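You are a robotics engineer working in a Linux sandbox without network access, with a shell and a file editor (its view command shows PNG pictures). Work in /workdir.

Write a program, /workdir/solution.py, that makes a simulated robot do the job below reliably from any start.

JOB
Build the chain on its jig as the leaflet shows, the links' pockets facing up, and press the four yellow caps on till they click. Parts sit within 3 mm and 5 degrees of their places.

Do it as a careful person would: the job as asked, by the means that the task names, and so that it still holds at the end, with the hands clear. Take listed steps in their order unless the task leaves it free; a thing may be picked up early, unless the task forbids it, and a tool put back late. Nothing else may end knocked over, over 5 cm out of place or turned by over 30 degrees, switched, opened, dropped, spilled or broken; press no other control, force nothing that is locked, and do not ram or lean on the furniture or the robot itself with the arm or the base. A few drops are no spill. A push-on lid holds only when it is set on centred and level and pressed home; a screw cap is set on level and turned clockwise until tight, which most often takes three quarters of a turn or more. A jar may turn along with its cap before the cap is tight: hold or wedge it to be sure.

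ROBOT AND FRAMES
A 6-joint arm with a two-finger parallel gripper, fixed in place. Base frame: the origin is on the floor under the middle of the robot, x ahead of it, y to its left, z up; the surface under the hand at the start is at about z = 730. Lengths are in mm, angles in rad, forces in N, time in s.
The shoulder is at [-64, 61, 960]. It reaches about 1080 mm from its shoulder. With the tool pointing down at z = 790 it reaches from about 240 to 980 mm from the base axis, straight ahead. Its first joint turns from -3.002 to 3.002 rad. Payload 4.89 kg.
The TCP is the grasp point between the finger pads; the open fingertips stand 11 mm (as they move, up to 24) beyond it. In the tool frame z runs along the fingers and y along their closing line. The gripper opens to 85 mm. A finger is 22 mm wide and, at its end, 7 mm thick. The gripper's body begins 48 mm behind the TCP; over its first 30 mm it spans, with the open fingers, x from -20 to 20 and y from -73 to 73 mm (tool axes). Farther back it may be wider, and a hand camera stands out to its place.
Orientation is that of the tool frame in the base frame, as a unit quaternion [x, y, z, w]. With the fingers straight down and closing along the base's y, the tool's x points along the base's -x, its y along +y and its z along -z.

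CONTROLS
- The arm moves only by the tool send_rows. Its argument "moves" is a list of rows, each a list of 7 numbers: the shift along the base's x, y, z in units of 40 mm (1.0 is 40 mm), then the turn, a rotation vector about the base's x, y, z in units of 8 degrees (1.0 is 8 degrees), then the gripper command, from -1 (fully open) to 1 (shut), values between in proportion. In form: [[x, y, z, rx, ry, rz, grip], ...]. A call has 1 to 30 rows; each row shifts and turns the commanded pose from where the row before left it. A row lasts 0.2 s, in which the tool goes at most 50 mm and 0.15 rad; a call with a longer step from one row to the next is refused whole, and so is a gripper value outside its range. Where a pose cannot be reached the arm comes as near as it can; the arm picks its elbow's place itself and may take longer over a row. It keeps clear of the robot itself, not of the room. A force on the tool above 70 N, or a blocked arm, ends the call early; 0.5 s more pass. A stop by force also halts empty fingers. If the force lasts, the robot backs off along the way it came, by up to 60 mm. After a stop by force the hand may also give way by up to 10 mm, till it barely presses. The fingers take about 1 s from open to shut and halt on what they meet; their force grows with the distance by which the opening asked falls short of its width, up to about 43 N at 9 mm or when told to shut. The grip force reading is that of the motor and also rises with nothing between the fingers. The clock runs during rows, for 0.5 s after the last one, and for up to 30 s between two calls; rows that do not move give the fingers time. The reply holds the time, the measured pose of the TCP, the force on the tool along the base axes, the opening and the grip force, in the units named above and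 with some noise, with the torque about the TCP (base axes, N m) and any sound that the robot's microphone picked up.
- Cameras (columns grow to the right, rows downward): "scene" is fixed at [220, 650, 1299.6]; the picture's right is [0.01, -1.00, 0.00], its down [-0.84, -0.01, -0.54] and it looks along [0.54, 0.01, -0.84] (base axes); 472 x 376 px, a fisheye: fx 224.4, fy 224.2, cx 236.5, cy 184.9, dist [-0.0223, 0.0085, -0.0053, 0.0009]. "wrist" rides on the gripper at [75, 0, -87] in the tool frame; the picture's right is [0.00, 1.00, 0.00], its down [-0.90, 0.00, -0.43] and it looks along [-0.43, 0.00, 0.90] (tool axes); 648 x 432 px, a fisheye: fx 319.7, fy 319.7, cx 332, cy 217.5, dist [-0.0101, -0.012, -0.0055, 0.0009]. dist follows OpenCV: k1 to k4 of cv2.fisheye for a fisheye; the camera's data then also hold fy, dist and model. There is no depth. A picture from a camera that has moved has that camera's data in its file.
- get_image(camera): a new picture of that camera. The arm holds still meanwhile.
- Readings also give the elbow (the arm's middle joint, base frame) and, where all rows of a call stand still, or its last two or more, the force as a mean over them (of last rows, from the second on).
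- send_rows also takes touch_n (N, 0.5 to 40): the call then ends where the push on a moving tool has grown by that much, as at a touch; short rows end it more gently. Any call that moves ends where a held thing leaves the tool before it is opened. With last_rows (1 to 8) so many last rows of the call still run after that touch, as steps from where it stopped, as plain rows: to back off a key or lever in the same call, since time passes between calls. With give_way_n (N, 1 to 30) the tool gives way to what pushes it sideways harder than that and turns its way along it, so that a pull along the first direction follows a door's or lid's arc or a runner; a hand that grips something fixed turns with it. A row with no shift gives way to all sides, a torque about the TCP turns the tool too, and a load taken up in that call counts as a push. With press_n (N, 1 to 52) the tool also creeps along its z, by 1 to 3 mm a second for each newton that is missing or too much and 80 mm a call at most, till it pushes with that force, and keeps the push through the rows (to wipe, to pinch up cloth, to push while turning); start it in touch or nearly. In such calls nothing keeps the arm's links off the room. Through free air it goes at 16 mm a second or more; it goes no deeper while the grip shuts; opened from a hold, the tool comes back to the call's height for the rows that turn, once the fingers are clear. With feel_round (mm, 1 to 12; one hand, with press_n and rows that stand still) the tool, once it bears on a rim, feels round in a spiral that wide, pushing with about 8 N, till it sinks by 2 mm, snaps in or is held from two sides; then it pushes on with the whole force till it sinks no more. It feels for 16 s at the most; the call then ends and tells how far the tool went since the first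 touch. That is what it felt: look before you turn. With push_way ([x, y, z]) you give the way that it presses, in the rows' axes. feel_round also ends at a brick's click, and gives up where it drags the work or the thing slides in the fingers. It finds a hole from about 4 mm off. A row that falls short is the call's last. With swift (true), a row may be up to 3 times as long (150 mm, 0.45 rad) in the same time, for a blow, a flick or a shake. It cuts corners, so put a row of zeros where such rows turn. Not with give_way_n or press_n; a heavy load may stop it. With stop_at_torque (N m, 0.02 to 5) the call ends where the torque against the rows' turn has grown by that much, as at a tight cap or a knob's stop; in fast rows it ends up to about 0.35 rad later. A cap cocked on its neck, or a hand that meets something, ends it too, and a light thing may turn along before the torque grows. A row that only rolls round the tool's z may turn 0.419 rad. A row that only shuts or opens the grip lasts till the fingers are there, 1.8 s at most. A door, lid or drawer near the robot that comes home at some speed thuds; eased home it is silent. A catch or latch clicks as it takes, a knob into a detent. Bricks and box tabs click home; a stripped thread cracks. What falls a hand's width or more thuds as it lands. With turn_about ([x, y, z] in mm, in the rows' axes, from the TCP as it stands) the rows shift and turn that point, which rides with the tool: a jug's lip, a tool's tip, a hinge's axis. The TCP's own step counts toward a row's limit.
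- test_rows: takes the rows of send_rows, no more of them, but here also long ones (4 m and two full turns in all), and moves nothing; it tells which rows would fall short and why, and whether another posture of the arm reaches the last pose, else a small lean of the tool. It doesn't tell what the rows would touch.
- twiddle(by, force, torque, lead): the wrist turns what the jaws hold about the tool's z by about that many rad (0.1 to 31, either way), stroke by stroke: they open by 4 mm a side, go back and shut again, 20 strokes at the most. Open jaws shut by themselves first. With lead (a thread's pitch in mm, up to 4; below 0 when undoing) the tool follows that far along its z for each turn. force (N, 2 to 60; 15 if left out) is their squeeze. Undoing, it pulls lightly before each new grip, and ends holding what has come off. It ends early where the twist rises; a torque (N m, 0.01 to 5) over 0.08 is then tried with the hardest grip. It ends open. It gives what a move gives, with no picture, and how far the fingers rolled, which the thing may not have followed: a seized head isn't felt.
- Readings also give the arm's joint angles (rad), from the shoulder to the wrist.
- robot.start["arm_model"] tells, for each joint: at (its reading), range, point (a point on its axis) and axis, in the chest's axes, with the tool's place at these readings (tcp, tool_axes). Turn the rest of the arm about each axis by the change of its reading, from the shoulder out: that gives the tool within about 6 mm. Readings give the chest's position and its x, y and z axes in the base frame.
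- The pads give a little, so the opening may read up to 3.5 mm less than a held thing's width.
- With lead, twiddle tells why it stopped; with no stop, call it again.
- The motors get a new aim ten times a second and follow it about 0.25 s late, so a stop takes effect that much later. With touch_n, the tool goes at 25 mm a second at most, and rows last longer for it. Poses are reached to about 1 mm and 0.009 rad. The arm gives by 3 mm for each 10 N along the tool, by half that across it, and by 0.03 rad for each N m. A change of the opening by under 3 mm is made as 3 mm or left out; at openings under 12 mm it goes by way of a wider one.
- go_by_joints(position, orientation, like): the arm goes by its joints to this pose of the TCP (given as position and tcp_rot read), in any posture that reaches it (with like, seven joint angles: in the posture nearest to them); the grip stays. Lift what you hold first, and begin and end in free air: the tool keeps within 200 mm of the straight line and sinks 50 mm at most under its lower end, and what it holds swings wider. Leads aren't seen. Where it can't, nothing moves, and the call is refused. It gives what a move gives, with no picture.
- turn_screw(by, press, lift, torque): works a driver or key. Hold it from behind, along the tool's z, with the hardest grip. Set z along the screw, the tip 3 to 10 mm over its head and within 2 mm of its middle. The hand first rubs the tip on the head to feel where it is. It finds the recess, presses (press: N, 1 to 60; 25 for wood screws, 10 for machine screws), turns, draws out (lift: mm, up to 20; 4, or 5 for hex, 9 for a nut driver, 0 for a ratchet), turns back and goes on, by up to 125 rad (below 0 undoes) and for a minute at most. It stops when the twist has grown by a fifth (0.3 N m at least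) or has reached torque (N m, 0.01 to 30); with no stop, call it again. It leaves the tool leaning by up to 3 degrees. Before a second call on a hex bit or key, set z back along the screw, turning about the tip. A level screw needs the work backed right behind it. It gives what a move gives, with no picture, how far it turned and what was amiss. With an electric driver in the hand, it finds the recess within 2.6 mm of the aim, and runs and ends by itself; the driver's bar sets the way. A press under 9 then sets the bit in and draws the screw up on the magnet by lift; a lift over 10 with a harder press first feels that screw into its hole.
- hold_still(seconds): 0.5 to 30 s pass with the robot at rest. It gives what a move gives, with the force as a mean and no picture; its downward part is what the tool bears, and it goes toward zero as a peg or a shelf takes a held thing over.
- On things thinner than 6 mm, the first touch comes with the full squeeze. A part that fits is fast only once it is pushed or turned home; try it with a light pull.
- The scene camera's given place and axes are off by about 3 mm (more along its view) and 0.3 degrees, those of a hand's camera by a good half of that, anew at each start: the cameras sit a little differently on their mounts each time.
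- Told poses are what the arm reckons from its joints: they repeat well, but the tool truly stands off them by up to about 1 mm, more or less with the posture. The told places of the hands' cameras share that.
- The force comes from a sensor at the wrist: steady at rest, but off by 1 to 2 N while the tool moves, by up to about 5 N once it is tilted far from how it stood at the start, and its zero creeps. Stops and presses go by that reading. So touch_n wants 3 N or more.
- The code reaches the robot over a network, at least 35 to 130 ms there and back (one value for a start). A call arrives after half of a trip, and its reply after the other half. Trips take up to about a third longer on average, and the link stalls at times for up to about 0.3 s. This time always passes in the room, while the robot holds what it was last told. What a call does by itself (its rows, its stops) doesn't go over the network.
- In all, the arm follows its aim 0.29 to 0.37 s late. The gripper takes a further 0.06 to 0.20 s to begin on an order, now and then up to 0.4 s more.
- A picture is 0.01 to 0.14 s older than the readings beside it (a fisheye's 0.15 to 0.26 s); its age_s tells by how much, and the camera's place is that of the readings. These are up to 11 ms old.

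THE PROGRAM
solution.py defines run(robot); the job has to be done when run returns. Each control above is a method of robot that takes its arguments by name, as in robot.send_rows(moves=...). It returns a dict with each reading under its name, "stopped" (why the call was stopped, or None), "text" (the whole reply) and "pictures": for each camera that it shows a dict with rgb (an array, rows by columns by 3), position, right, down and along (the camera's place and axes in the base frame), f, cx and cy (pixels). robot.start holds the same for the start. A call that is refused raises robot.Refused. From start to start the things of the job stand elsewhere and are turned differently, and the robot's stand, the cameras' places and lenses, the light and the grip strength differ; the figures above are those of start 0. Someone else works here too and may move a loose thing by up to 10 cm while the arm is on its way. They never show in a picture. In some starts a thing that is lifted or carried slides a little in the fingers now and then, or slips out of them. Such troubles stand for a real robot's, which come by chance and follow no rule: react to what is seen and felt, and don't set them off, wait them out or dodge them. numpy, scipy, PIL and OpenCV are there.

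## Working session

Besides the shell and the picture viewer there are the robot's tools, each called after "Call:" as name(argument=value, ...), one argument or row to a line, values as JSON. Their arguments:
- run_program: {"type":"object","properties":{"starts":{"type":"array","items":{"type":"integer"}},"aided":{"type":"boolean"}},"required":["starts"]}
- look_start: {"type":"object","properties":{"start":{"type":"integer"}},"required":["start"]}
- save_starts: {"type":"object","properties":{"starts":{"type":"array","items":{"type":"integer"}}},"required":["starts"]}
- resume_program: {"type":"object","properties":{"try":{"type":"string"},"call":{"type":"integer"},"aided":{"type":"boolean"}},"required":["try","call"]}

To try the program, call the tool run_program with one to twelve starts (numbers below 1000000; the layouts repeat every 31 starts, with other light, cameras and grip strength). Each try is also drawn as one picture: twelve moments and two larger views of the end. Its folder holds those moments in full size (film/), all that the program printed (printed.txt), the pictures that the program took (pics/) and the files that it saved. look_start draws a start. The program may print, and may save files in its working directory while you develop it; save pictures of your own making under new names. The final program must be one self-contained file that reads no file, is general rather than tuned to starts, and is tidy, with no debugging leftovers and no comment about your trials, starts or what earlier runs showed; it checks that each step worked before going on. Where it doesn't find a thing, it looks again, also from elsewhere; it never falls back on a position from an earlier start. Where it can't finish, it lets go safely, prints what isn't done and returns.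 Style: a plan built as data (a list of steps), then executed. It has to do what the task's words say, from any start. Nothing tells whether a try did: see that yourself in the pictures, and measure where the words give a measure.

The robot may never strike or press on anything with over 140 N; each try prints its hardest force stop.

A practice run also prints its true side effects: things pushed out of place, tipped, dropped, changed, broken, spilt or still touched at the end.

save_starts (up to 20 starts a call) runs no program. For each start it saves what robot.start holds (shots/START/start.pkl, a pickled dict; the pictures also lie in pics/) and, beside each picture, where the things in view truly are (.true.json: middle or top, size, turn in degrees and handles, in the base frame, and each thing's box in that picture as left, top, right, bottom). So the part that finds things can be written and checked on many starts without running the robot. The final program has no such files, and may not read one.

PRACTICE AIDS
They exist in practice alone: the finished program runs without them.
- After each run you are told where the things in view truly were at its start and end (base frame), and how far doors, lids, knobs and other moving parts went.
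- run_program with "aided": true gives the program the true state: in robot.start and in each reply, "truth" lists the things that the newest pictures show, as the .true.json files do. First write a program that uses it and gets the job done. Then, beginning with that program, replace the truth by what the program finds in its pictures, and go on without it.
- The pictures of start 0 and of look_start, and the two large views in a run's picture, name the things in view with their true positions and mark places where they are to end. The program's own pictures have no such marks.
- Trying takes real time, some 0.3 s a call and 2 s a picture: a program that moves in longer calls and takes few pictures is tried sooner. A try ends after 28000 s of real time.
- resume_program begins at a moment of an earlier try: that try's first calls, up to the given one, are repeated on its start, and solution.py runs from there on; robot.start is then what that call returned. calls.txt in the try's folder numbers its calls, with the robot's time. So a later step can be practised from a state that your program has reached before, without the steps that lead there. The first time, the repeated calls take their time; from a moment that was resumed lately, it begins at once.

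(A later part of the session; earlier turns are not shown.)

Call:
run_program(
  starts=[1,11],
)

```text
start 1: the program ran to its end; ended at 740 s after 410 calls; force stops 0; side effects: none; picture: runs/012_start1/film.png
truly, at the start (base frame, mm): chain pin middle [303.0, 629.0, 775.0], turned -45.0 degrees; chain pin middle [264.0, 668.0, 775.0], turned -45.0 degrees; chain pin middle [586.0, 346.0, 775.0], turned -45.0 degrees; chain pin middle [625.0, 307.0, 775.0], turned -45.0 degrees; blue link middle [285.0, 828.0, 750.0], turned -134.0 degrees; blue link middle [754.0, 357.0, 750.0], turned 73.0 degrees; blue link middle [558.0, 685.0, 750.0], turned -90.0 degrees; blue link middle [730.0, 514.0, 750.0], turned 14.0 degrees; red link middle [392.0, 826.0, 750.0], turned -129.0 degrees; bronze roller middle [353.0, 438.0, 738.0], turned 100.0 degrees; bronze roller middle [454.0, 381.0, 738.0], turned 35.0 degrees; pin cap middle [837.0, 416.0, 749.0], turned 87.0 degrees; pin cap middle [860.0, 319.0, 739.0], turned 47.0 degrees; pin cap middle [455.0, 753.0, 749.0], turned 130.0 degrees; pin cap middle [347.0, 687.0, 749.0], turned 70.0 degrees; chain jig middle [462.0, 505.0, 754.0], turned -45.0 degrees
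truly, at the end (base frame, mm): blue link middle [511.0, 458.0, 806.0], turned 45.0 degrees; blue link middle [414.0, 554.0, 806.0], turned 45.0 degrees; blue link middle [414.0, 554.0, 774.0], turned -136.0 degrees; blue link middle [510.0, 458.0, 774.0], turned -135.0 degrees; red link middle [462.0, 506.0, 790.0], turned 45.0 degrees; bronze roller middle [534.0, 434.0, 790.0], turned 9.0 degrees; bronze roller middle [391.0, 578.0, 790.0], turned -41.0 degrees; pin cap middle [486.0, 482.0, 821.0], turned 26.0 degrees; pin cap middle [535.0, 434.0, 821.0], turned 114.0 degrees; pin cap middle [438.0, 530.0, 821.0], turned 24.0 degrees; pin cap middle [390.0, 578.0, 821.0], turned -32.0 degrees; chain jig middle [462.0, 505.0, 754.0], turned -45.0 degrees; chain kit board middle [530.0, 572.0, 740.0], turned -45.0 degrees; leaflet middle [718.0, 762.0, 863.0], turned -44.0 degrees

start 11: the program ran to its end; ended at 999 s after 507 calls; force stops 0; side effects: none; picture: runs/012_start11/film.png
truly, at the start (base frame, mm): chain pin middle [303.0, 699.0, 775.0], turned -45.0 degrees; chain pin middle [586.0, 417.0, 775.0], turned -45.0 degrees; chain pin middle [625.0, 378.0, 775.0], turned -45.0 degrees; blue link middle [307.0, 871.0, 750.0], turned -114.0 degrees; blue link middle [805.0, 348.0, 749.0], turned -113.0 degrees; blue link middle [586.0, 690.0, 750.0], turned -101.0 degrees; blue link middle [520.0, 802.0, 750.0], turned 64.0 degrees; red link middle [392.0, 903.0, 750.0], turned 46.0 degrees; bronze roller middle [208.0, 877.0, 750.0], turned -13.0 degrees; bronze roller middle [480.0, 425.0, 738.0], turned 154.0 degrees; pin cap middle [886.0, 379.0, 737.0], turned 120.0 degrees; pin cap middle [798.0, 453.0, 749.0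], turned 70.0 degrees; pin cap middle [381.0, 794.0, 749.0], turned 67.0 degrees; pin cap middle [515.0, 726.0, 749.0], turned 79.0 degrees
truly, at the end (base frame, mm): blue link middle [415.0, 625.0, 806.0], turned 45.0 degrees; blue link middle [511.0, 529.0, 806.0], turned -135.0 degrees; blue link middle [415.0, 625.0, 774.0], turned -135.0 degrees; blue link middle [511.0, 528.0, 774.0], turned 45.0 degrees; red link middle [463.0, 577.0, 790.0], turned -135.0 degrees; bronze roller middle [535.0, 504.0, 790.0], turned -128.0 degrees; bronze roller middle [390.0, 649.0, 790.0], turned 90.0 degrees; pin cap middle [535.0, 504.0, 821.0], turned 134.0 degrees; pin cap middle [487.0, 552.0, 821.0], turned -5.0 degrees; pin cap middle [439.0, 600.0, 821.0], turned -37.0 degrees; pin cap middle [391.0, 649.0, 821.0], turned -13.0 degrees; chain jig middle [462.0, 576.0, 754.0], turned -45.0 degrees; chain kit board middle [530.0, 643.0, 740.0], turned -45.0 degrees; leaflet middle [712.0, 846.0, 863.0], turned -45.0 degrees
pin 4 into its socket: the pin slipped out of the fingers
roller onto pin 1: the roller slipped out of the fingers
```

```bash
cd /workdir && grep -v '^      c' runs/012_start11/log.txt | cut -c1-230 | head -170
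```

```text
  = find_the_jig [462.6 575.8 766. ] yaw -45.17 mount [1.1 0.2 0.6] white [np.float32(0.0), np.float32(-1.0)]
  work_on ===== pin 1 into its socket real 28
  = survey 15 blue link[-119.   201.6  -16. ]T0 blue link[  7.2 168.7 -16. ]T0 blue link[-318.2   98.8  -16. ]T0 blue link[403.7  81.9 -16.7]T13 red link[-281.2  182.3  -16. ]T0 roller[-393.3   32.6  -16. ]T0 roller[119.3 -93.6 -2
  measure pin[-199.9  -25.1    8.5]T0
  = measure True pin[-200.   -25.6    9.9]T1
  pick pitch 1 roll -30 open 21 tool [-199.6  -26.    37.9] held [ 0.   0.  27.9] pitch 0.0 roll -0.0 rest None
  = pick [-0.2  0.  28. ] pitch 0.0 roll -0.0
  = inspect sup 0.71 [ 0.2 -0.  27.9] pitch -0.2 roll 0.1
  let_go pin[-102.1   -0.1   25.8]T0
  = in_place True pin-102 n1 off [-1.1  0.6  0.1] sup 0.84 tint 0.00
  work_on ===== pin 2 into its socket real 85
  measure pin[199.9 -25.2   8.5]T0
  = measure True pin[200.4 -24.5   8.5]T0
  pick pitch 0 roll 27 open 21 tool [200.4 -24.5  36.4] held [ 0.  -0.  27.9] pitch -0.0 roll 0.0 rest None
  = pick [-0.6  0.  28.1] pitch -0.0 roll 0.0
  = inspect sup 0.67 [-0.1  0.  28.3] pitch 0.2 roll 0.1
  let_go pin[-33.8   0.6  24.3]T0
  = in_place True pin-102 n1 off [-1.6  0.5  0.1] sup 0.82 tint 0.00
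  = in_place True pin-34 n1 off [-0.7  0.9  0.1] sup 0.75 tint 0.00
  work_on ===== pin 3 into its socket real 114
  measure pin[255.3 -25.    8.5]T0
  = measure True pin[255.7 -24.6   8.5]T0
  pick pitch 0 roll 7 open 21 tool [255.7 -24.6  36.4] held [ 0.  -0.  27.9] pitch -0.0 roll 0.0 rest None
  = pick [-0.4 -0.  28.3] pitch -0.0 roll 0.0
  = inspect sup 0.68 [-1.  -0.  28.3] pitch 0.1 roll 0.0
  let_go pin[34.1  0.  24.2]T0
  = in_place True pin-102 n1 off [-1.4  0.7  0.1] sup 0.83 tint 0.00
  = in_place True pin-34 n1 off [-0.6  1.1  0.1] sup 0.74 tint 0.00
  = in_place True pin34 n1 off [-0.   0.2  0. ] sup 0.57 tint 0.00
  work_on ===== pin 4 into its socket real 143
  measure pin[-255.8  -25.5    8.5]T0
  = measure True pin[-255.   -25.5    9.3]T1
  pick pitch 1 roll 4 open 21 tool [-254.6  -26.    37.2] held [ 0.  -0.  27.9] pitch 0.0 roll -0.0 rest None
  = pick [-0.6 -0.  28.2] pitch 0.0 roll -0.0
>> pin 4 into its socket: the pin slipped out of the fingers
  = in_place True pin-102 n1 off [-1.3  0.7  0.1] sup 0.83 tint 0.00
  = in_place True pin-34 n1 off [-0.5  1.   0.1] sup 0.73 tint 0.00
  = in_place True pin34 n1 off [-0.1  0.3  0. ] sup 0.61 tint 0.00
  work_on ===== pin 4 into its socket real 160
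  = survey 12 blue link[-118.5  200.1  -12.8]T2 blue link[  7.4 167.8 -13. ]T3 blue link[-318.    98.6  -16. ]T0 blue link[401.3  81.9 -14.4]T13 red link[-281.1  182.2  -16. ]T0 roller[-393.1   32.4  -16. ]T0 roller[119.  -93.5 -2
  measure pin[-260.     8.6  -18.1]T94
  = measure True pin[-254.6    7.5  -15.5]T98
  pick pitch 0 roll 20 open 21 tool [-254.3   17.4    2.6] held [ 9.9  0.  18.1] pitch -97.6 roll 0.0 rest (array([227.2,  98.1,   3.3]), 8)
  = pick [ 9.6  0.  18.2] pitch -97.6 roll 0.0
  let_go pin[220.3  99.8 -15.9]T90
  work_on ===== pin 4 into its socket real 260
  measure pin[220.3  99.8 -15.9]T90
  = measure True pin[222.9  99.3 -18.1]T94
  pick pitch 53 roll 64 open 21 tool [244.6  93.3   0.9] held [-1.3  0.  29.4] pitch -42.0 roll -0.0 rest (array([179.5, 138.1,  29.5]), 42)
  = pick [-1.3 -0.  29.1] pitch -42.0 roll -0.0
  let_go pin[200.3 140.1  11.1]T0
  work_on ===== pin 4 into its socket real 301
  measure pin[200.3 140.1  11.1]T0
  = measure True pin[200.1 139.5   8.5]T0
  pick pitch 0 roll 0 open 21 tool [200.1 139.5  36.4] held [-0.  -0.  27.9] pitch 0.0 roll 0.0 rest None
  = pick [-0.6  0.  27.9] pitch 0.0 roll 0.0
  = inspect sup 0.77 [-1.3 -0.  27.9] pitch 0.1 roll 0.1
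  let_go pin[102.    0.7  24.5]T0
  = in_place True pin-102 n1 off [-1.6  1.1  0.1] sup 0.83 tint 0.00
  = in_place True pin-34 n1 off [-0.6  1.4  0.1] sup 0.62 tint 0.00
  = in_place True pin34 n1 off [-0.2  0.7  0. ] sup 0.69 tint 0.00
  = in_place True pin102 n1 off [0.7 1.1 0.1] sup 0.77 tint 0.00
  work_on ===== lower blue link onto pins 1 and 2 real 331
  measure blue link[  7.4 167.8 -13. ]T3
  = measure True blue link[  6.6 168.  -16. ]T0
  pick pitch 0 roll 55 open 46 tool [  6.6 168.    1.2] held [-0.  -0.  17.2] pitch -0.0 roll 0.0 rest None
  = pick [-0.8 -0.  17.3] pitch -0.0 roll 0.0
  = inspect sup 0.85 [-0.8 -0.1 17.7] pitch 0.5 roll -0.0
  let_go blue link[-68.2   0.5   7.9]T0
  = in_place True pin34 n1 off [0.  0.3 0. ] sup 0.61 tint 0.00
  = in_place True pin102 n1 off [0.8 0.9 0. ] sup 0.78 tint 0.00
  = in_place True blue link-68 n1 off [-0.2  1.  -0.4] sup 0.77 tint 0.97
  work_on ===== lower blue link onto pins 3 and 4 real 360
  measure blue link[-118.5  200.1  -12.8]T2
  = measure True blue link[-119.5  200.8  -16. ]T0
  pick pitch 5 roll 78 open 46 tool [-118.9  199.2    2.6] held [-0.  -0.  18.7] pitch 0.0 roll -0.0 rest None
  = pick [-0.5 -0.  18.9] pitch 0.0 roll -0.0
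  = inspect sup 0.77 [-0.5  0.2 19.4] pitch 0.6 roll 0.1
  let_go blue link[68.3  1.1  8.1]T0
  = in_place True blue link-68 n1 off [-0.4  1.1 -0.3] sup 0.76 tint 0.96
  = in_place True blue link68 n1 off [ 0.6  0.9 -0.5] sup 0.74 tint 0.94
  work_on ===== roller onto pin 1 real 390
  measure roller[119.  -93.5 -28. ]T0
  = measure True roller[119.6 -93.8 -28. ]T0
  pick pitch 0 roll 2 open 42 tool [119.6 -93.8 -10.5] held [-0.  -0.  17.5] pitch -0.0 roll -0.0 rest None
  = pick [ 0.2  0.  18. ] pitch -0.0 roll -0.0
>> roller onto pin 1: the roller slipped out of the fingers
  = in_place True blue link-68 n1 off [-0.4  1.3 -0.2] sup 0.78 tint 0.97
  = in_place True blue link68 n1 off [ 0.7  1.  -0.5] sup 0.75 tint 0.94
  work_on ===== roller onto pin 1 real 407
  = survey 9 blue link[404.1  81.8 -16.8]T12 blue link[-317.9   98.7  -16. ]T0 red link[-281.   182.1  -16. ]T0 roller[-393.    32.3  -16. ]T0 roller[120.3 -83.3 -28. ]T0 cap[-68.9 143.5 -17. ]T0 cap[324.7 150.6 -17. ]T0 cap[-211.
  measure roller[120.3 -83.3 -28. ]T0
  = measure True roller[120.  -83.5 -28. ]T0
  pick pitch 0 roll -12 open 42 tool [120.  -83.5 -10.5] held [-0.   0.  17.5] pitch -0.0 roll 0.0 rest None
  = pick [-0.4  0.  17.6] pitch -0.0 roll 0.0
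  = inspect sup 0.70 [-1.3 -0.  18.6] pitch 2.5 roll -0.0
  let_go roller[-102.     0.6   23.5]T0
  = in_place True blue link68 n1 off [ 0.9  1.  -0.5] sup 0.73 tint 0.95
  = in_place True roller-102 n1 off [-0.4  1.2 -0.1] sup 0.77 tint 0.68
  work_on ===== roller onto pin 4 real 464
  measure roller[-393.    32.3  -16. ]T0
  = measure True roller[-393.4   31.8  -16. ]T0
  pick pitch 0 roll -3 open 42 tool [-393.4   31.8    1.5] held [ 0.   0.  17.5] pitch -0.0 roll 0.0 rest None
  = pick [ 0.  -0.  17.4] pitch -0.0 roll 0.0
  = inspect sup 0.71 [ 0.  -0.1 18.3] pitch 2.6 roll -0.0
  let_go roller[102.9  -0.1  23.5]T0
  = in_place True roller-102 n1 off [-0.7  1.1 -0. ] sup 0.76 tint 0.68
  = in_place True roller102 n1 off [ 0.2 -0.2 -0.1] sup 0.75 tint 0.71
  work_on ===== red link onto pins 2 and 3 real 506
  measure red link[-281.   182.1  -16. ]T0
  = measure True red link[-281.6  181.3  -16. ]T0
  pick pitch 16 roll -77 open 46 tool [-280.2  179.5    4.4] held [ 4.  -0.  20.2] pitch -15.0 roll 0.0 rest (array([141.3, 139.7,   4.5]), 15)
  = pick [ 3.6 -0.  20.7] pitch -15.0 roll 0.0
  let_go red link[139.7 140.5 -15.6]T0
  work_on ===== red link onto pins 2 and 3 real 537
  measure red link[139.7 140.5 -15.6]T0
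  = measure True red link[140.2 140.6 -16. ]T0
  pick pitch 0 roll -85 open 46 tool [140.2 140.6   1.2] held [ 0.   0.  17.2] pitch 0.0 roll 0.0 rest None
  = pick [-0.3  0.  17.2] pitch 0.0 roll 0.0
  = inspect sup 0.84 [-0.2 -0.1 17.6] pitch 0.4 roll -0.0
  let_go red link[ 0.1  0.6 23.8]T0
  = in_place True roller-102 n1 off [-0.6  0.9 -0. ] sup 0.77 tint 0.69
  = in_place True roller102 n1 off [ 0.3 -0.4 -0.1] sup 0.77 tint 0.72
  = in_place True red link0 n1 off [ 0.1  0.6 -0.4] sup 0.78 tint 0.92
  work_on ===== upper blue link onto pins 1 and 2 real 569
  measure blue link[-317.9   98.7  -16. ]T0
  = measure True blue link[-318.5   98.2  -16. ]T0
  pick pitch 0 roll -90 open 46 tool [-318.5   98.2    1.2] held [ 0.  -0.  17.2] pitch 0.0 roll 0.0 rest None
  = pick [ 0.  -0.  16.4] pitch 0.0 roll 0.0
  = inspect sup 0.83 [ 0.3 -0.1 16.8] pitch 0.6 roll 0.0
  let_go blue link[-67.7   0.6  39.6]T0
  = in_place True roller102 n1 off [ 0.4 -0.4 -0.1] sup 0.75 tint 0.70
  = in_place True blue link-68 n1 off [-0.   0.8 -0.7] sup 0.76 tint 0.95
  work_on ===== upper blue link onto pins 3 and 4 real 607
  measure blue link[404.1  81.8 -16.8]T12
  = measure True blue link[402.9  82.1 -16.8]T12
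  pick pitch 12 roll 35 open 46 tool [406.6  82.2  -0. ] held [-0.   0.  17.2] pitch 0.0 roll 0.0 rest None
  = pick [-0.3 -0.  16.6] pitch 0.0 roll 0.0
  = inspect sup 0.84 [ 0.1 -0.1 16.9] pitch 0.3 roll -0.0
  let_go blue link[67.8 -0.1 39.3]T1
  = in_place True blue link-68 n1 off [-0.3  0.8 -0.7] sup 0.77 tint 0.95
  = in_place True blue link68 n1 off [-0.4  0.1 -0.7] sup 0.74 tint 0.95
  work_on ===== cap onto pin 1 real 645
  measure cap[-68.9 143.5 -17. ]T0
  = measure True cap[-69.5 142.9 -17. ]T0
  pick pitch 0 roll 4 open 32 tool [-69.5 142.9   1.9] held [ 0.  -0.  18.9] pitch -0.0 roll 0.0 rest None
  = pick [ 0.  -0.  19.6] pitch -0.0 roll 0.0
  = inspect sup 0.80 [-0.  -0.  19.8] pitch 0.1 roll -0.0
  let_go cap[-102.1    1.1   52.4]T0
  = in_place True blue link68 n1 off [-0.1  0.  -0.8] sup 0.71 tint 0.95
  = in_place True cap-102 n1 off [-0.4  0.4 -0.1] sup 0.93 tint 0.94
  work_on ===== cap onto pin 2 real 731
  measure cap[-211.7   96.8  -17. ]T0
  = measure True cap[-212.1   96.2  -17. ]T0
  pick pitch 0 roll -1 open 32 tool [-212.1   96.2    1.9] held [-0.  -0.  18.9] pitch 0.0 roll 0.0 rest None
  = pick [-0.3 -0.  18.9] pitch 0.0 roll 0.0
  = inspect sup 0.84 [-0.3 -0.1 19.2] pitch 0.1 roll -0.0
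  let_go cap[-33.9   1.3  53.2]T0
  = in_place True blue link68 n1 off [-0.4  0.2 -0.7] sup 0.75 tint 0.95
  = in_place True cap-102 n1 off [-0.6  0.5 -0. ] sup 0.94 tint 0.95
  = in_place True cap-34 n1 off [-0.3  0.5 -0. ] sup 0.94 tint 0.98
  work_on ===== cap onto pin 3 real 816
  measure cap[324.7 150.6 -17. ]T0
  = measure True cap[323.7 150.8 -17. ]T0
  pick pitch 0 roll -7 open 32 tool [323.7 150.8   1.9] held [ 0.   0.  18.9] pitch 0.0 roll -0.0 rest None
  = pick [-0.3 -0.  18.8] pitch 0.0 roll -0.0
  = inspect sup 0.83 [-0.3 -0.1 19.1] pitch 0.1 roll -0.0
  let_go cap[34.5  1.  53.3]T0
  = in_place True cap-102 n1 off [-0.8  0.8  0. ] sup 0.94 tint 0.94
  = in_place True cap-34 n1 off [-0.4  0.8  0.1] sup 0.92 tint 0.99
```

View /workdir/runs/012_start11/film.png

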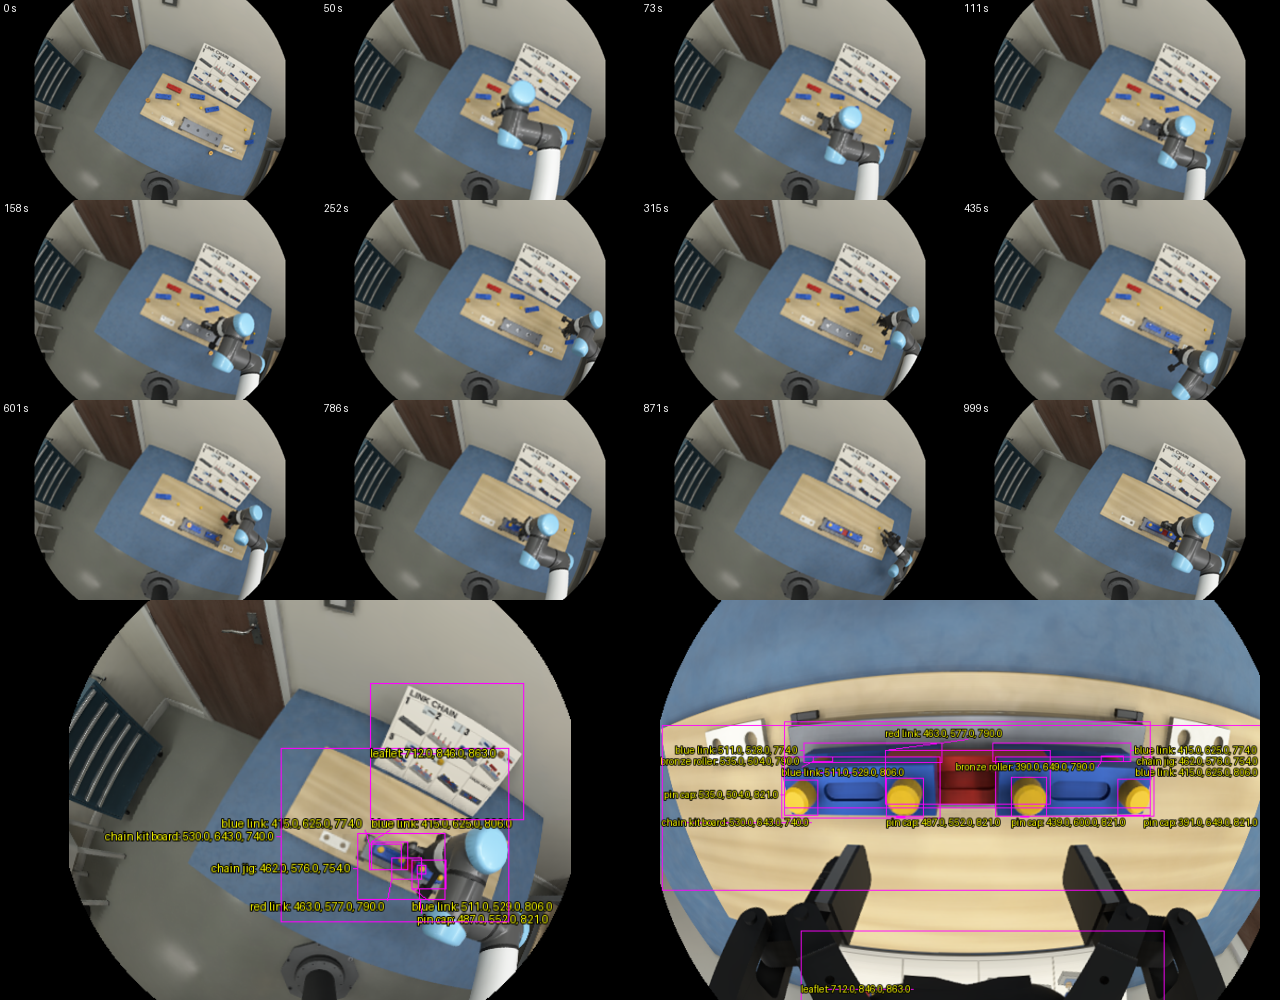

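```bash
cd /workdir; awk '/cap onto pin 3/{f=1} f' runs/012_start11/log.txt | cut -c1-200 | head -130; cat runs/012_start11/printed.txt; grep -c snap runs/012_start*/log.txt
```

```text
  work_on ===== cap onto pin 3 real 816
  measure cap[324.7 150.6 -17. ]T0
      c409 t798 n10 d[322.2 -63.8 -20.8]  -> [272.  193.4  94.8] w85.2 F[-0.4, -0.1, 0.2] 
      c410 pic v081
      c411 t800 n5 d[  50.2 -119.9    0.2]  -> [392.5 145.1  95.4] w85.2 F[0.3, 0.3, 0.3] 
      c412 pic v082
  = measure True cap[323.7 150.8 -17. ]T0
  pick pitch 0 roll -7 open 32 tool [323.7 150.8   1.9] held [ 0.   0.  18.9] pitch 0.0 roll -0.0 rest None
      c413 t801 n3 d[-44.5  52.8  -7.4]  -> [323.3 150.6  88. ] w85.2 F[-0.1, -0.3, 0.2] 
      c414 t803 n2 d[0. 0. 0.]  -> [323.2 150.5  88. ] w32.4 F[0.1, -0.3, 0.3] mean force: [0.03, -0.31, 0.22]
      c415 t806 n2 d[  0.5  -0.2 -51. ] {'touch_n': 8} -> [323.6 150.8  36.9] w32.4 F[-0.1, -0.5, 1.2] 
      c416 t808 n1 d[  0.1  -0.1 -34.9] {'touch_n': 6} -> [323.5 150.5   1.8] w32.4 F[-0.3, -0.3, 1.9] 
      c417 t810 n2 d[0. 0. 0.]  -> [323.5 150.5   1.8] w18.0 F[-0.5, -0.2, 1.4] mean force: [-0.1, -0.11, 1.69]
  = pick [-0.3 -0.  18.8] pitch 0.0 roll -0.0
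      c418 t815 n19 d[-257.9  152.2  101. ]  -> [ 34.1  75.7 103. ] w18.0 F[0.5, -0.5, 0.8] 
      c419 pic v083
  = inspect sup 0.83 [-0.3 -0.1 19.1] pitch 0.1 roll -0.0
      c420 t816 n3 d[-53.9 -53.1   0.1]  -> [ 34.   -0.2 103.7] w18.0 F[0.7, -0.1, 0.4] 
      c421 t818 n1 d[  0.    0.4 -15.6] {'touch_n': 8} -> [33.5  0.6 87.6] w18.0 F[-0.2, -0.1, 1.5] 
      c422 t819 n2 d[ 0. -1.  0.]  -> [33.9 -0.5 87.9] w18.0 F[0.4, 0.0, 1.2] 
      c423 t820 n1 d[  0.    0.  -16.8] {'touch_n': 6} -> [33.9 -0.1 75.1] w18.0 F[-0.7, 0.3, 1.5] stopped in row 1: TOUCH
      c424 t825 n20 d[0. 0. 0.] {'press_n': 35} -> [34.2  1.  72.4] w18.0 F[-2.8, -3.0, 34.3] mean force: [-2.55, -2.48, 31.46] heard: snap
  let_go cap[34.5  1.  53.3]T0
      c425 t827 n2 d[0. 0. 0.]  -> [34.   1.  72.6] w32.0 F[-0.6, 0.2, 0.8] mean force: [-0.52, -0.22, 1.01]
      c426 t829 n2 d[-0.2 -0.1 35. ]  -> [34.1 -0.4 90.7] w32.0 F[-0.2, 0.0, 0.2] 
      c427 t830 n2 d[0.  0.  9.5]  -> [ 34.   -0.4 100.5] w32.0 F[0.2, -0.1, 0.3] 
      c428 t832 n2 d[0. 0. 0.]  -> [ 34.   -0.4 100.4] w84.8 F[0.4, -0.2, 0.1] mean force: [0.16, -0.09, 0.11]
      c429 t833 n2 d[0. 0. 0.]  -> [ 34.   -0.4 100.4] w84.8 F[0.1, 0.1, 0.3] mean force: [0.14, -0.08, 0.12]
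      c430 t836 n14 d[-16.5  31.5  14.6]  -> [  0.3   9.9 114.6] w84.8 F[0.1, -0.7, 0.4] 
      c431 pic v084
  = in_place True cap-102 n1 off [-0.8  0.8  0. ] sup 0.94 tint 0.94
  = in_place True cap-34 n1 off [-0.4  0.8  0.1] sup 0.92 tint 0.99
  = in_place True cap34 n1 off [-0.2  0.7  0. ] sup 0.92 tint 0.99
  work_on ===== cap onto pin 4 real 901
  measure cap[439.7 161.7 -29. ]T180
      c432 t840 n13 d[ 398.5 -146.   -23.1]  -> [384.8 188.7  91.8] w84.8 F[-0.5, -0.4, 1.4] 
      c433 pic v085
      c434 t842 n5 d[  36.3 -124.3   -0.3]  -> [498.9 126.9  91.9] w84.8 F[-0.2, 0.4, 0.6] 
      c435 pic v086
  = measure True cap[437.9 161.7 -29. ]T180
  pick pitch 30 roll 1 open 32 tool [432.  151.3  -8.3] held [ 0.   0.  23.9] pitch 150.0 roll -0.0 rest (array([277. , 128.2,  -1.3]), 60)
      c436 t846 n4 d[-46.8  60.1   0.2]  -> [423.7 135.5  92.3] w84.8 F[1.3, -1.3, 1.5] 
      c437 t848 n2 d[0. 0. 0.]  -> [423.5 135.7  92.5] w32.0 F[0.9, -1.3, 0.7] mean force: [1.04, -1.01, 1.02]
      c438 t851 n2 d[  0.1   0.4 -70.4] {'touch_n': 8} -> [423.5 135.9  21.4] w32.0 F[1.2, -0.1, 1.0] 
      c439 t852 n2 d[0. 0. 1.]  -> [423.2 135.9  22.3] w32.0 F[1.0, -0.6, 1.2] 
      c440 t855 n1 d[ 17.1   4.6 -30.6] {'touch_n': 6} -> [431.7 151.7  -7.7] w32.0 F[0.6, -0.5, 1.5] 
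      c441 t856 n2 d[0. 0. 0.]  -> [431.6 151.7  -7.7] w17.2 F[0.4, -0.4, 1.4] mean force: [0.43, -0.6, 1.7]
  = pick [ 0.5 -0.  24.3] pitch 150.0 roll -0.0
      c442 t863 n30 d[-125.6   93.1  106.2]  -> [277.9 127.2  98.1] w17.2 F[0.0, -1.5, 2.0] 
      c443 t864 n1 d[0. 0. 0.]  -> [278.  127.2  98. ] w17.2 F[0.2, -1.6, 1.7] mean force: [0.11, -1.41, 1.74]
      c444 t868 n3 d[ -0.    1.4 -99.3] {'touch_n': 4} -> [277.  128.3  -1.6] w17.2 F[0.0, -1.6, 2.1] 
  let_go cap[259.5 140.4 -13.4]T90
      c445 t870 n2 d[0. 0. 0.]  -> [277.  128.1  -1.6] w31.2 F[-0.4, -1.8, 2.1] mean force: [-0.05, -1.41, 2.33]
      c446 t871 n2 d[  5.3 -29.8  17.6]  -> [301.5 111.   16.1] w31.2 F[-0.1, -1.2, 1.5] 
      c447 t873 n3 d[ 0.   0.  82.2]  -> [301.5 111.   98.7] w31.2 F[0.1, -1.4, 1.0] 
      c448 t874 n2 d[0. 0. 0.]  -> [301.6 111.   98.6] w85.2 F[0.2, -1.6, 1.0] mean force: [0.18, -1.56, 1.06]
  work_on ===== cap onto pin 4 real 931
  measure cap[259.5 140.4 -13.4]T90
      c449 t880 n21 d[  7.2 -15.5   0. ]  -> [316.6 105.8  98.3] w85.2 F[0.1, 0.1, 0.7] 
      c450 pic v087
      c451 t882 n5 d[  8.3 128.5   0.3]  -> [231.3 202.5  99.3] w85.2 F[0.1, -0.4, 0.3] 
      c452 pic v088
  = measure True cap[261.3 139.3 -14.7]T87
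  pick pitch 0 roll -75 open 32 tool [261.3 139.3   4.2] held [ 0.  -0.  18.9] pitch -86.6 roll -0.0 rest (array([218.9, 140.3,   3.9]), 3)
      c453 t887 n17 d[-23.7 -65.8 -11.3]  -> [261.1 139.5  88.1] w85.2 F[0.1, 0.5, 1.1] 
      c454 t888 n2 d[0. 0. 0.]  -> [261.1 139.5  88.2] w32.4 F[0.2, 0.1, 0.9] mean force: [0.13, 0.21, 0.91]
      c455 t891 n2 d[ -0.   -0.3 -49. ] {'touch_n': 8} -> [261.7 138.6  38.3] w32.4 F[-0.8, 0.2, 1.2] 
      c456 t892 n2 d[0. 1. 1.]  -> [261.2 139.8  39.6] w32.4 F[-0.1, 0.0, 0.6] 
      c457 t894 n1 d[ -0.2  -0.4 -35.4] {'touch_n': 6} -> [261.  139.3   3.9] w32.4 F[-0.4, 0.0, 1.1] 
      c458 t896 n2 d[0. 0. 0.]  -> [261.1 139.3   4.1] w17.6 F[-0.2, 0.1, 0.9] mean force: [-0.42, -0.01, 1.15]
  = pick [ 0.3 -0.  18.6] pitch -86.6 roll -0.0
      c459 t899 n8 d[-29.   30.6 100.4]  -> [218.9 139.8 105. ] w17.6 F[0.5, -0.5, 0.7] 
      c460 t904 n3 d[   0.3    0.3 -101.1] {'touch_n': 4} -> [218.8 140.3   4.1] w17.6 F[-0.1, -0.1, 2.8] 
  let_go cap[220.2 140.  -14.4]T90
      c461 t905 n2 d[0. 0. 0.]  -> [218.8 140.1   3.3] w31.2 F[-0.2, -0.4, 1.1] mean force: [-0.04, -0.08, 1.59]
      c462 t906 n2 d[-1.2  1.8 34.9]  -> [217.3 140.6  38.5] w31.2 F[0.1, -0.2, 0.5] 
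      c463 t908 n3 d[ 0.   0.  62.4]  -> [217.  141.5 101.2] w31.2 F[0.0, 0.3, -0.4] 
      c464 t910 n2 d[0. 0. 0.]  -> [217.  141.5 101.1] w85.2 F[0.1, 0.1, -0.1] mean force: [-0.18, 0.17, -0.15]
  work_on ===== cap onto pin 4 real 957
  measure cap[220.2 140.  -14.4]T90
      c465 t913 n15 d[-12.9  63.1  -3.5]  -> [163.4 176.6  96.3] w85.2 F[0.0, -0.1, 0.3] 
      c466 pic v089
      c467 t915 n5 d[  63.1 -113.2    1.3]  -> [287.8 141.3  98.2] w85.2 F[-0.3, 0.2, 0.6] 
      c468 pic v090
  = measure True cap[220.9 139.3 -15. ]T87
  pick pitch 60 roll -63 open 32 tool [204.4 143.7  -0.6] held [-4.   0.  21.9] pitch -26.9 roll -0.0 rest (array([307. , 103.4,   3.5]), 27)
      c469 t922 n24 d[-73.6  85.6  -6.2]  -> [174.9 149.5  91.3] w85.2 F[-0.6, -1.8, 1.3] 
      c470 t924 n2 d[0. 0. 0.]  -> [174.9 149.5  91.2] w32.4 F[-0.6, -1.4, 0.8] mean force: [-0.75, -1.73, 1.18]
      c471 t927 n2 d[  1.6   1.3 -74.3] {'touch_n': 8} -> [174.6 151.5  17.2] w32.4 F[-0.9, -1.2, 1.5] 
      c472 t930 n1 d[ 15.5 -26.7 -17.8] {'touch_n': 6} -> [204.8 142.8  -0.1] w32.4 F[-0.6, -1.3, 1.5] 
      c473 t932 n2 d[0. 0. 0.]  -> [204.4 143.7  -0.2] w17.6 F[-1.0, -1.7, 1.7] mean force: [-0.93, -1.33, 1.72]
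  = pick [-4.7 -0.  21.7] pitch -26.9 roll -0.0
      c474 t938 n30 d[ 25.9 -59.7 107.8]  -> [265.6 119.5 107. ] w17.6 F[-0.4, -0.9, 1.6] 
      c475 t942 n15 d[ 17.9 -41.4  -4.3]  -> [306.8 103.4 102.8] w17.6 F[-0.1, 0.0, 1.3] 
      c476 t947 n3 d[  0.1  -0.1 -99.3] {'touch_n': 4} -> [306.9 103.5   3.7] w17.6 F[-0.5, 0.0, 0.9] 
  let_go cap[320.5  99.9 -13.5]T0
      c477 t948 n2 d[0. 0. 0.]  -> [306.9 103.5   3.7] w31.2 F[-0.1, -0.2, 1.2] mean force: [-0.36, -0.36, 0.92]
      c478 t949 n2 d[-7.8 13.8 31.2]  -> [292.1 107.5  34.7] w31.2 F[-0.1, 0.1, -0.1] 
      c479 t951 n3 d[ 0.   0.  68.1]  -> [292.  108.1 103. ] w31.2 F[-0.3, -0.6, 0.8] 
      c480 t953 n2 d[0. 0. 0.]  -> [292.  108.1 103. ] w85.2 F[-0.2, -0.4, 0.7] mean force: [-0.29, -0.56, 0.61]
  work_on ===== cap onto pin 4 real 988
  measure cap[320.5  99.9 -13.5]T0
      c481 t954 n5 d[-38.9 -68.4  -4.5]  -> [312.8  32.3  99.1] w85.2 F[0.2, 0.4, 0.3] 
      c482 pic v091
      c483 t956 n5 d[121.2  47.4  -0.6]  -> [364.9 151.5  97.6] w85.2 F[-0.4, -0.3, 0.1] 
      c484 pic v092
  = measure True cap[320.  100.2 -17. ]T0
  pick pitch 0 roll 6 open 32 tool [320.  100.2   1.9] held [ 0.  -0.  18.9] pitch -0.0 roll -0.0 rest None
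      c485 t960 n13 d[-68.1  -4.4  -9.6]  -> [320.7  99.3  88.3] w85.2 F[0.1, -0.1, 0.9] 
      c486 t962 n2 d[0. 0. 0.]  -> [320.7  99.3  88.2] w32.0 F[0.3, 0.1, 0.6] mean force: [0.17, -0.05, 0.69]
      c487 t965 n2 d[  0.1   1.1 -51.2] {'touch_n': 8} -> [319.9 100.1  36.8] w32.0 F[-0.1, 0.3, 0.9] 
      c488 t967 n1 d[  0.1  -0.1 -34.8] {'touch_n': 6} -> [320.  100.2   2.1] w32.0 F[0.0, 0.4, 0.6] 
      c489 t969 n2 d[0. 0. 0.]  -> [320.  100.2   2.2] w18.0 F[0.3, 0.5, 1.1] mean force: [0.23, 0.28, 0.94]
  = pick [ 0.1 -0.  19.1] pitch -0.0 roll -0.0
      c490 t973 n16 d[-171.5  136.8  100.9]  -> [101.7  74.1 103.6] w18.0 F[0.4, -0.3, -0.2] 
      c491 pic v093
  = inspect sup 0.91 [-1.1 -0.1 21.4] pitch 1.1 roll -0.0
      c492 t974 n3 d[-52.7 -51.9   1.8]  -> [101.8   0.6 105. ] w18.0 F[0.0, 0.3, 0.0] 
      c493 t976 n1 d[ -0.7  -0.  -14.6] {'touch_n': 8} -> [100.9   0.3  90.9] w18.0 F[-0.2, 0.2, 1.1] 
      c494 t977 n2 d[0. 0. 0.]  -> [101.    0.3  91. ] w18.0 F[0.3, 0.1, 0.7] 
      c495 t978 n2 d[ 0.  0. -1.]  -> [101.1   0.4  89.8] w18.0 F[0.0, -0.1, 1.2] 
      c496 t979 n2 d[0. 0. 1.]  -> [101.1   0.4  89.9] w18.0 F[0.5, 0.1, 0.9] 
      c497 t981 n1 d[  0.    0.  -16.5] {'touch_n': 6} -> [101.6   0.3  75.8] w18.0 F[0.0, -0.2, 1.3] stopped in row 1: TOUCH
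      c498 t986 n20 d[0. 0. 0.] {'press_n': 35} -> [101.3   1.2  72.3] w18.0 F[-3.8, -3.4, 35.4] mean force: [-3.1, -2.92, 31.28] heard: snap
  let_go cap[102.1   1.3  50.9]T1
      c499 t988 n2 d[0. 0. 0.]  -> [101.3   1.2  72.5] w32.0 F[0.0, -0.3, 1.1] mean force: [0.05, -0.2, 0.91]
      c500 t989 n2 d[ 0.3 -0.5 35. ]  -> [101.6  -0.1  91. ] w32.0 F[-0.2, 0.0, 0.0] 
      c501 t990 n2 d[0.  0.  9.4]  -> [101.4   0.  100.4] w32.0 F[-0.8, -0.2, 0.2] 
      c502 t992 n2 d[0. 0. 0.]  -> [101.4   0.  100.5] w84.8 F[-0.6, -0.2, -0.1] mean force: [-0.67, -0.3, 0.04]
      c503 t993 n2 d[0. 0. 0.]  -> [101.5   0.1 100.5] w84.8 F[-0.7, -0.4, -0.1] mean force: [-0.68, -0.29, -0.02]
pin 4 into its socket: the pin slipped out of the fingers
roller onto pin 1: the roller slipped out of the fingers
runs/012_start1/log.txt:4
runs/012_start11/log.txt:4
```

Call:
run_program(
  starts=[0,13,17,24,29,30],
)

```text
start 0: the program ran to its end; ended at 713 s after 393 calls; force stops 0; side effects: none; picture: runs/013_start0/film.png
truly, at the start (base frame, mm): chain pin middle [264.0, 668.0, 775.0], turned -45.0 degrees; chain pin middle [586.0, 346.0, 775.0], turned -45.0 degrees; chain pin middle [625.0, 307.0, 775.0], turned -45.0 degrees; blue link middle [279.0, 777.0, 750.0], turned -113.0 degrees; blue link middle [808.0, 436.0, 750.0], turned 39.0 degrees; blue link middle [447.0, 761.0, 750.0], turned -27.0 degrees; blue link middle [705.0, 469.0, 750.0], turned 149.0 degrees; red link middle [312.0, 899.0, 750.0], turned -35.0 degrees; bronze roller middle [380.0, 481.0, 744.0], turned 123.0 degrees; bronze roller middle [708.0, 200.0, 750.0], turned 10.0 degrees; pin cap middle [593.0, 600.0, 749.0], turned 145.0 degrees; chain jig middle [462.0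, 505.0, 754.0], turned -45.0 degrees
truly, at the end (base frame, mm): blue link middle [415.0, 554.0, 806.0], turned -135.0 degrees; blue link middle [511.0, 457.0, 806.0], turned 45.0 degrees; blue link middle [511.0, 458.0, 774.0], turned -135.0 degrees; blue link middle [415.0, 554.0, 774.0], turned 45.0 degrees; red link middle [463.0, 506.0, 790.0], turned -135.0 degrees; bronze roller middle [391.0, 578.0, 790.0], turned 29.0 degrees; pin cap middle [535.0, 434.0, 821.0], turned -179.0 degrees; pin cap middle [487.0, 481.0, 821.0], turned -151.0 degrees; pin cap middle [391.0, 578.0, 821.0], turned 60.0 degrees; pin cap middle [439.0, 530.0, 821.0], turned 154.0 degrees; chain jig middle [463.0, 505.0, 754.0], turned -45.0 degrees; chain kit board middle [530.0, 572.0, 740.0], turned -45.0 degrees; leaflet middle [717.0, 759.0, 863.0], turned -45.0 degrees
upper blue link onto pins 1 and 2: the fingers met something on their way to the blue link

start 13: the program ran to its end; ended at 764 s after 423 calls; force stops 0; side effects: none; picture: runs/013_start13/film.png
truly, at the start (base frame, mm): chain pin middle [445.0, 629.0, 775.0], turned -45.0 degrees; chain pin middle [406.0, 668.0, 775.0], turned -45.0 degrees; chain pin middle [728.0, 346.0, 775.0], turned -45.0 degrees; chain pin middle [767.0, 307.0, 775.0], turned -45.0 degrees; blue link middle [490.0, 776.0, 750.0], turned -45.0 degrees; blue link middle [941.0, 258.0, 746.0], turned -58.0 degrees; blue link middle [613.0, 640.0, 750.0], turned -35.0 degrees; blue link middle [791.0, 380.0, 750.0], turned 93.0 degrees; red link middle [487.0, 885.0, 750.0], turned -55.0 degrees; bronze roller middle [346.0, 586.0, 738.0], turned 173.0 degrees; bronze roller middle [832.0, 208.0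, 750.0], turned 171.0 degrees; pin cap middle [866.0, 327.0, 749.0], turned -21.0 degrees; pin cap middle [941.0, 380.0, 749.0], turned 76.0 degrees; pin cap middle [681.0, 623.0, 749.0], turned -165.0 degrees; pin cap middle [733.0, 624.0, 749.0], turned 130.0 degrees; chain jig middle [604.0, 505.0, 754.0], turned -45.0 degrees
truly, at the end (base frame, mm): blue link middle [556.0, 554.0, 806.0], turned -135.0 degrees; blue link middle [653.0, 457.0, 806.0], turned -135.0 degrees; blue link middle [556.0, 554.0, 774.0], turned -135.0 degrees; blue link middle [652.0, 457.0, 774.0], turned 45.0 degrees; red link middle [604.0, 505.0, 790.0], turned -135.0 degrees; bronze roller middle [533.0, 578.0, 790.0], turned 83.0 degrees; bronze roller middle [677.0, 433.0, 790.0], turned 155.0 degrees; pin cap middle [628.0, 481.0, 821.0], turned -80.0 degrees; pin cap middle [677.0, 433.0, 821.0], turned 98.0 degrees; pin cap middle [532.0, 578.0, 821.0], turned 118.0 degrees; pin cap middle [580.0, 530.0, 821.0], turned 57.0 degrees; chain jig middle [604.0, 505.0, 754.0], turned -45.0 degrees; chain kit board middle [671.0, 572.0, 740.0], turned -45.0 degrees; leaflet middle [858.0, 759.0, 863.0], turned -45.0 degrees

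start 17: the program ran to its end; ended at 642 s after 365 calls; force stops 0; side effects: none; picture: runs/013_start17/film.png
truly, at the start (base frame, mm): chain pin middle [233.0, 699.0, 775.0], turned -45.0 degrees; chain pin middle [194.0, 738.0, 775.0], turned -45.0 degrees; chain pin middle [515.0, 417.0, 775.0], turned -45.0 degrees; chain pin middle [554.0, 378.0, 775.0], turned -45.0 degrees; blue link middle [264.0, 830.0, 750.0], turned -45.0 degrees; blue link middle [715.0, 523.0, 750.0], turned -150.0 degrees; blue link middle [288.0, 762.0, 750.0], turned 128.0 degrees; blue link middle [515.0, 752.0, 750.0], turned 21.0 degrees; red link middle [224.0, 923.0, 750.0], turned 97.0 degrees; bronze roller middle [143.0, 863.0, 750.0], turned 23.0 degrees; bronze roller middle [432.0, 428.0, 744.0], turned 80.0 degrees; pin cap middle [744.0, 402.0, 749.0], turned 133.0 degrees; pin cap middle [527.0, 631.0, 749.0], turned -26.0 degrees; pin cap middle [478.0, 590.0, 749.0], turned -159.0 degrees; chain jig middle [392.0, 576.0, 754.0], turned -45.0 degrees
truly, at the end (base frame, mm): blue link middle [345.0, 624.0, 806.0], turned 45.0 degrees; blue link middle [441.0, 528.0, 806.0], turned 45.0 degrees; blue link middle [344.0, 624.0, 774.0], turned -135.0 degrees; blue link middle [440.0, 528.0, 774.0], turned 45.0 degrees; red link middle [393.0, 576.0, 790.0], turned -135.0 degrees; bronze roller middle [465.0, 504.0, 790.0], turned 84.0 degrees; bronze roller middle [320.0, 648.0, 790.0], turned 166.0 degrees; pin cap middle [417.0, 552.0, 821.0], turned -110.0 degrees; pin cap middle [464.0, 504.0, 821.0], turned 132.0 degrees; pin cap middle [368.0, 600.0, 821.0], turned 65.0 degrees; pin cap middle [320.0, 648.0, 821.0], turned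 -67.0 degrees; chain jig middle [392.0, 576.0, 754.0], turned -45.0 degrees; chain kit board middle [459.0, 643.0, 740.0], turned -45.0 degrees; leaflet middle [645.0, 844.0, 863.0], turned -45.0 degrees

start 24: the program ran to its end; ended at 1989 s after 1053 calls; force stops 0; side effects: none; picture: runs/013_start24/film.png
truly, at the start (base frame, mm): chain pin middle [268.0, 664.0, 775.0], turned -45.0 degrees; chain pin middle [229.0, 703.0, 775.0], turned -45.0 degrees; chain pin middle [551.0, 381.0, 775.0], turned -45.0 degrees; chain pin middle [590.0, 342.0, 775.0], turned -45.0 degrees; blue link middle [300.0, 795.0, 750.0], turned -45.0 degrees; blue link middle [827.0, 416.0, 750.0], turned -105.0 degrees; blue link middle [455.0, 800.0, 750.0], turned -143.0 degrees; blue link middle [665.0, 556.0, 750.0], turned -66.0 degrees; red link middle [307.0, 881.0, 750.0], turned -59.0 degrees; bronze roller middle [282.0, 705.0, 750.0], turned -141.0 degrees; bronze roller middle [400.0, 451.0, 738.0], turned -104.0 degrees; pin cap middle [663.0, 450.0, 749.0], turned 20.0 degrees; pin cap middle [789.0, 286.0, 737.0], turned 142.0 degrees; pin cap middle [554.0, 712.0, 749.0], turned 158.0 degrees; pin cap middle [535.0, 629.0, 749.0], turned -44.0 degrees
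truly, at the end (base frame, mm): chain pin middle [354.0, 612.0, 791.0], turned -180.0 degrees; chain pin middle [499.0, 468.0, 791.0], turned -33.0 degrees; chain pin middle [403.0, 564.0, 791.0], turned 0.0 degrees; chain pin middle [451.0, 516.0, 791.0], turned -105.0 degrees; blue link middle [475.0, 492.0, 774.0], turned -135.0 degrees; blue link middle [378.0, 588.0, 806.0], turned -135.0 degrees; blue link middle [379.0, 588.0, 774.0], turned 45.0 degrees; blue link middle [419.0, 628.0, 750.0], turned -131.0 degrees; red link middle [427.0, 540.0, 790.0], turned -135.0 degrees; bronze roller middle [499.0, 468.0, 790.0], turned 129.0 degrees; pin cap middle [663.0, 450.0, 749.0], turned 20.0 degrees; pin cap middle [789.0, 286.0, 737.0], turned 142.0 degrees; pin cap middle [554.0, 712.0, 749.0], turned 158.0 degrees; pin cap middle [535.0, 629.0, 749.0], turned -44.0 degrees; chain kit board middle [494.0, 607.0, 740.0], turned -45.0 degrees; chain jig middle [427.0, 540.0, 754.0], turned -45.0 degrees
pin 2 into its socket: the pin has swung in the fingers
pin 3 into its socket: the pin has swung in the fingers
pin 4 into its socket: the pin slipped out of the fingers
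lower blue link onto pins 1 and 2: the blue link slipped out of the fingers
lower blue link onto pins 1 and 2: the blue link slipped out of the fingers
upper blue link onto pins 3 and 4: no blue link can be seen and reached
upper blue link onto pins 3 and 4: no blue link can be seen and reached
upper blue link onto pins 3 and 4: no blue link can be seen and reached
upper blue link onto pins 3 and 4: no blue link can be seen and reached
upper blue link onto pins 3 and 4: no blue link can be seen and reached
upper blue link onto pins 3 and 4: no blue link can be seen and reached
upper blue link onto pins 3 and 4: no blue link can be seen and reached
upper blue link onto pins 3 and 4: no blue link can be seen and reached
upper blue link onto pins 3 and 4: no blue link can be seen and reached
upper blue link onto pins 3 and 4: no blue link can be seen and reached
upper blue link onto pins 3 and 4: no blue link can be seen and reached
upper blue link onto pins 3 and 4: no blue link can be seen and reached
upper blue link onto pins 3 and 4: no blue link can be seen and reached
upper blue link onto pins 3 and 4: no blue link can be seen and reached
upper blue link onto pins 3 and 4: no blue link can be seen and reached
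Stopped: too many tries at: upper blue link onto pins 3 and 4
Not done: upper blue link onto pins 3 and 4
Not done: cap onto pin 1
Not done: cap onto pin 2
Not done: cap onto pin 3
Not done: cap onto pin 4

start 29: the program ran to its end; ended at 813 s after 432 calls; force stops 0; side effects: none; picture: runs/013_start29/film.png
truly, at the start (base frame, mm): chain pin middle [233.0, 699.0, 775.0], turned -45.0 degrees; chain pin middle [194.0, 738.0, 775.0], turned -45.0 degrees; chain pin middle [515.0, 416.0, 775.0], turned -45.0 degrees; chain pin middle [554.0, 378.0, 775.0], turned -45.0 degrees; blue link middle [262.0, 796.0, 750.0], turned -62.0 degrees; blue link middle [730.0, 474.0, 750.0], turned -127.0 degrees; blue link middle [457.0, 782.0, 750.0], turned 15.0 degrees; blue link middle [578.0, 648.0, 750.0], turned 73.0 degrees; red link middle [201.0, 928.0, 750.0], turned 96.0 degrees; bronze roller middle [123.0, 888.0, 744.0], turned -164.0 degrees; bronze roller middle [560.0, 453.0, 750.0], turned -71.0 degrees; pin cap middle [649.0, 393.0, 749.0], turned 118.0 degrees; pin cap middle [700.0, 434.0, 749.0], turned 22.0 degrees; pin cap middle [612.0, 535.0, 749.0], turned 141.0 degrees; chain jig middle [392.0, 576.0, 754.0], turned -45.0 degrees; chain kit board middle [459.0, 643.0, 740.0], turned -45.0 degrees
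truly, at the end (base frame, mm): blue link middle [345.0, 624.0, 806.0], turned 45.0 degrees; blue link middle [441.0, 528.0, 806.0], turned 45.0 degrees; blue link middle [441.0, 528.0, 774.0], turned 45.0 degrees; blue link middle [344.0, 624.0, 774.0], turned -135.0 degrees; red link middle [393.0, 576.0, 790.0], turned -135.0 degrees; bronze roller middle [465.0, 504.0, 790.0], turned -45.0 degrees; bronze roller middle [320.0, 648.0, 790.0], turned 33.0 degrees; pin cap middle [417.0, 552.0, 821.0], turned -137.0 degrees; pin cap middle [465.0, 504.0, 821.0], turned 123.0 degrees; pin cap middle [320.0, 648.0, 821.0], turned 32.0 degrees; pin cap middle [368.0, 600.0, 821.0], turned -113.0 degrees; chain jig middle [392.0, 576.0, 754.0], turned -45.0 degrees; chain kit board middle [459.0, 643.0, 740.0], turned -45.0 degrees; leaflet middle [631.0, 848.0, 863.0], turned -45.0 degrees
lower blue link onto pins 1 and 2: the fingers missed the blue link

start 30: the program ran to its end; ended at 682 s after 385 calls; force stops 0; side effects: none; picture: runs/013_start30/film.png
truly, at the start (base frame, mm): chain pin middle [303.0, 629.0, 775.0], turned -45.0 degrees; chain pin middle [264.0, 668.0, 775.0], turned -45.0 degrees; chain pin middle [586.0, 346.0, 775.0], turned -45.0 degrees; chain pin middle [625.0, 307.0, 775.0], turned -45.0 degrees; blue link middle [414.0, 823.0, 750.0], turned -171.0 degrees; blue link middle [843.0, 400.0, 750.0], turned 127.0 degrees; blue link middle [519.0, 611.0, 750.0], turned 120.0 degrees; blue link middle [600.0, 496.0, 750.0], turned 44.0 degrees; red link middle [310.0, 853.0, 750.0], turned -61.0 degrees; bronze roller middle [211.0, 759.0, 750.0], turned -27.0 degrees; bronze roller middle [479.0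, 322.0, 738.0], turned -101.0 degrees; pin cap middle [804.0, 269.0, 739.0], turned -135.0 degrees; pin cap middle [741.0, 447.0, 749.0], turned -82.0 degrees; pin cap middle [402.0, 663.0, 749.0], turned 166.0 degrees; pin cap middle [481.0, 769.0, 749.0], turned -180.0 degrees; chain jig middle [462.0, 505.0, 754.0], turned -45.0 degrees
truly, at the end (base frame, mm): blue link middle [414.0, 554.0, 806.0], turned 45.0 degrees; blue link middle [510.0, 458.0, 806.0], turned 45.0 degrees; blue link middle [414.0, 554.0, 774.0], turned 45.0 degrees; blue link middle [510.0, 458.0, 774.0], turned 45.0 degrees; red link middle [463.0, 506.0, 790.0], turned -135.0 degrees; bronze roller middle [534.0, 434.0, 790.0], turned -149.0 degrees; bronze roller middle [390.0, 578.0, 790.0], turned -178.0 degrees; pin cap middle [534.0, 434.0, 821.0], turned -26.0 degrees; pin cap middle [486.0, 482.0, 821.0], turned -157.0 degrees; pin cap middle [390.0, 578.0, 821.0], turned 73.0 degrees; pin cap middle [438.0, 530.0, 821.0], turned 91.0 degrees; chain jig middle [462.0, 505.0, 754.0], turned -45.0 degrees; chain kit board middle [530.0, 572.0, 740.0], turned -45.0 degrees; leaflet middle [726.0, 755.0, 863.0], turned -46.0 degrees
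```

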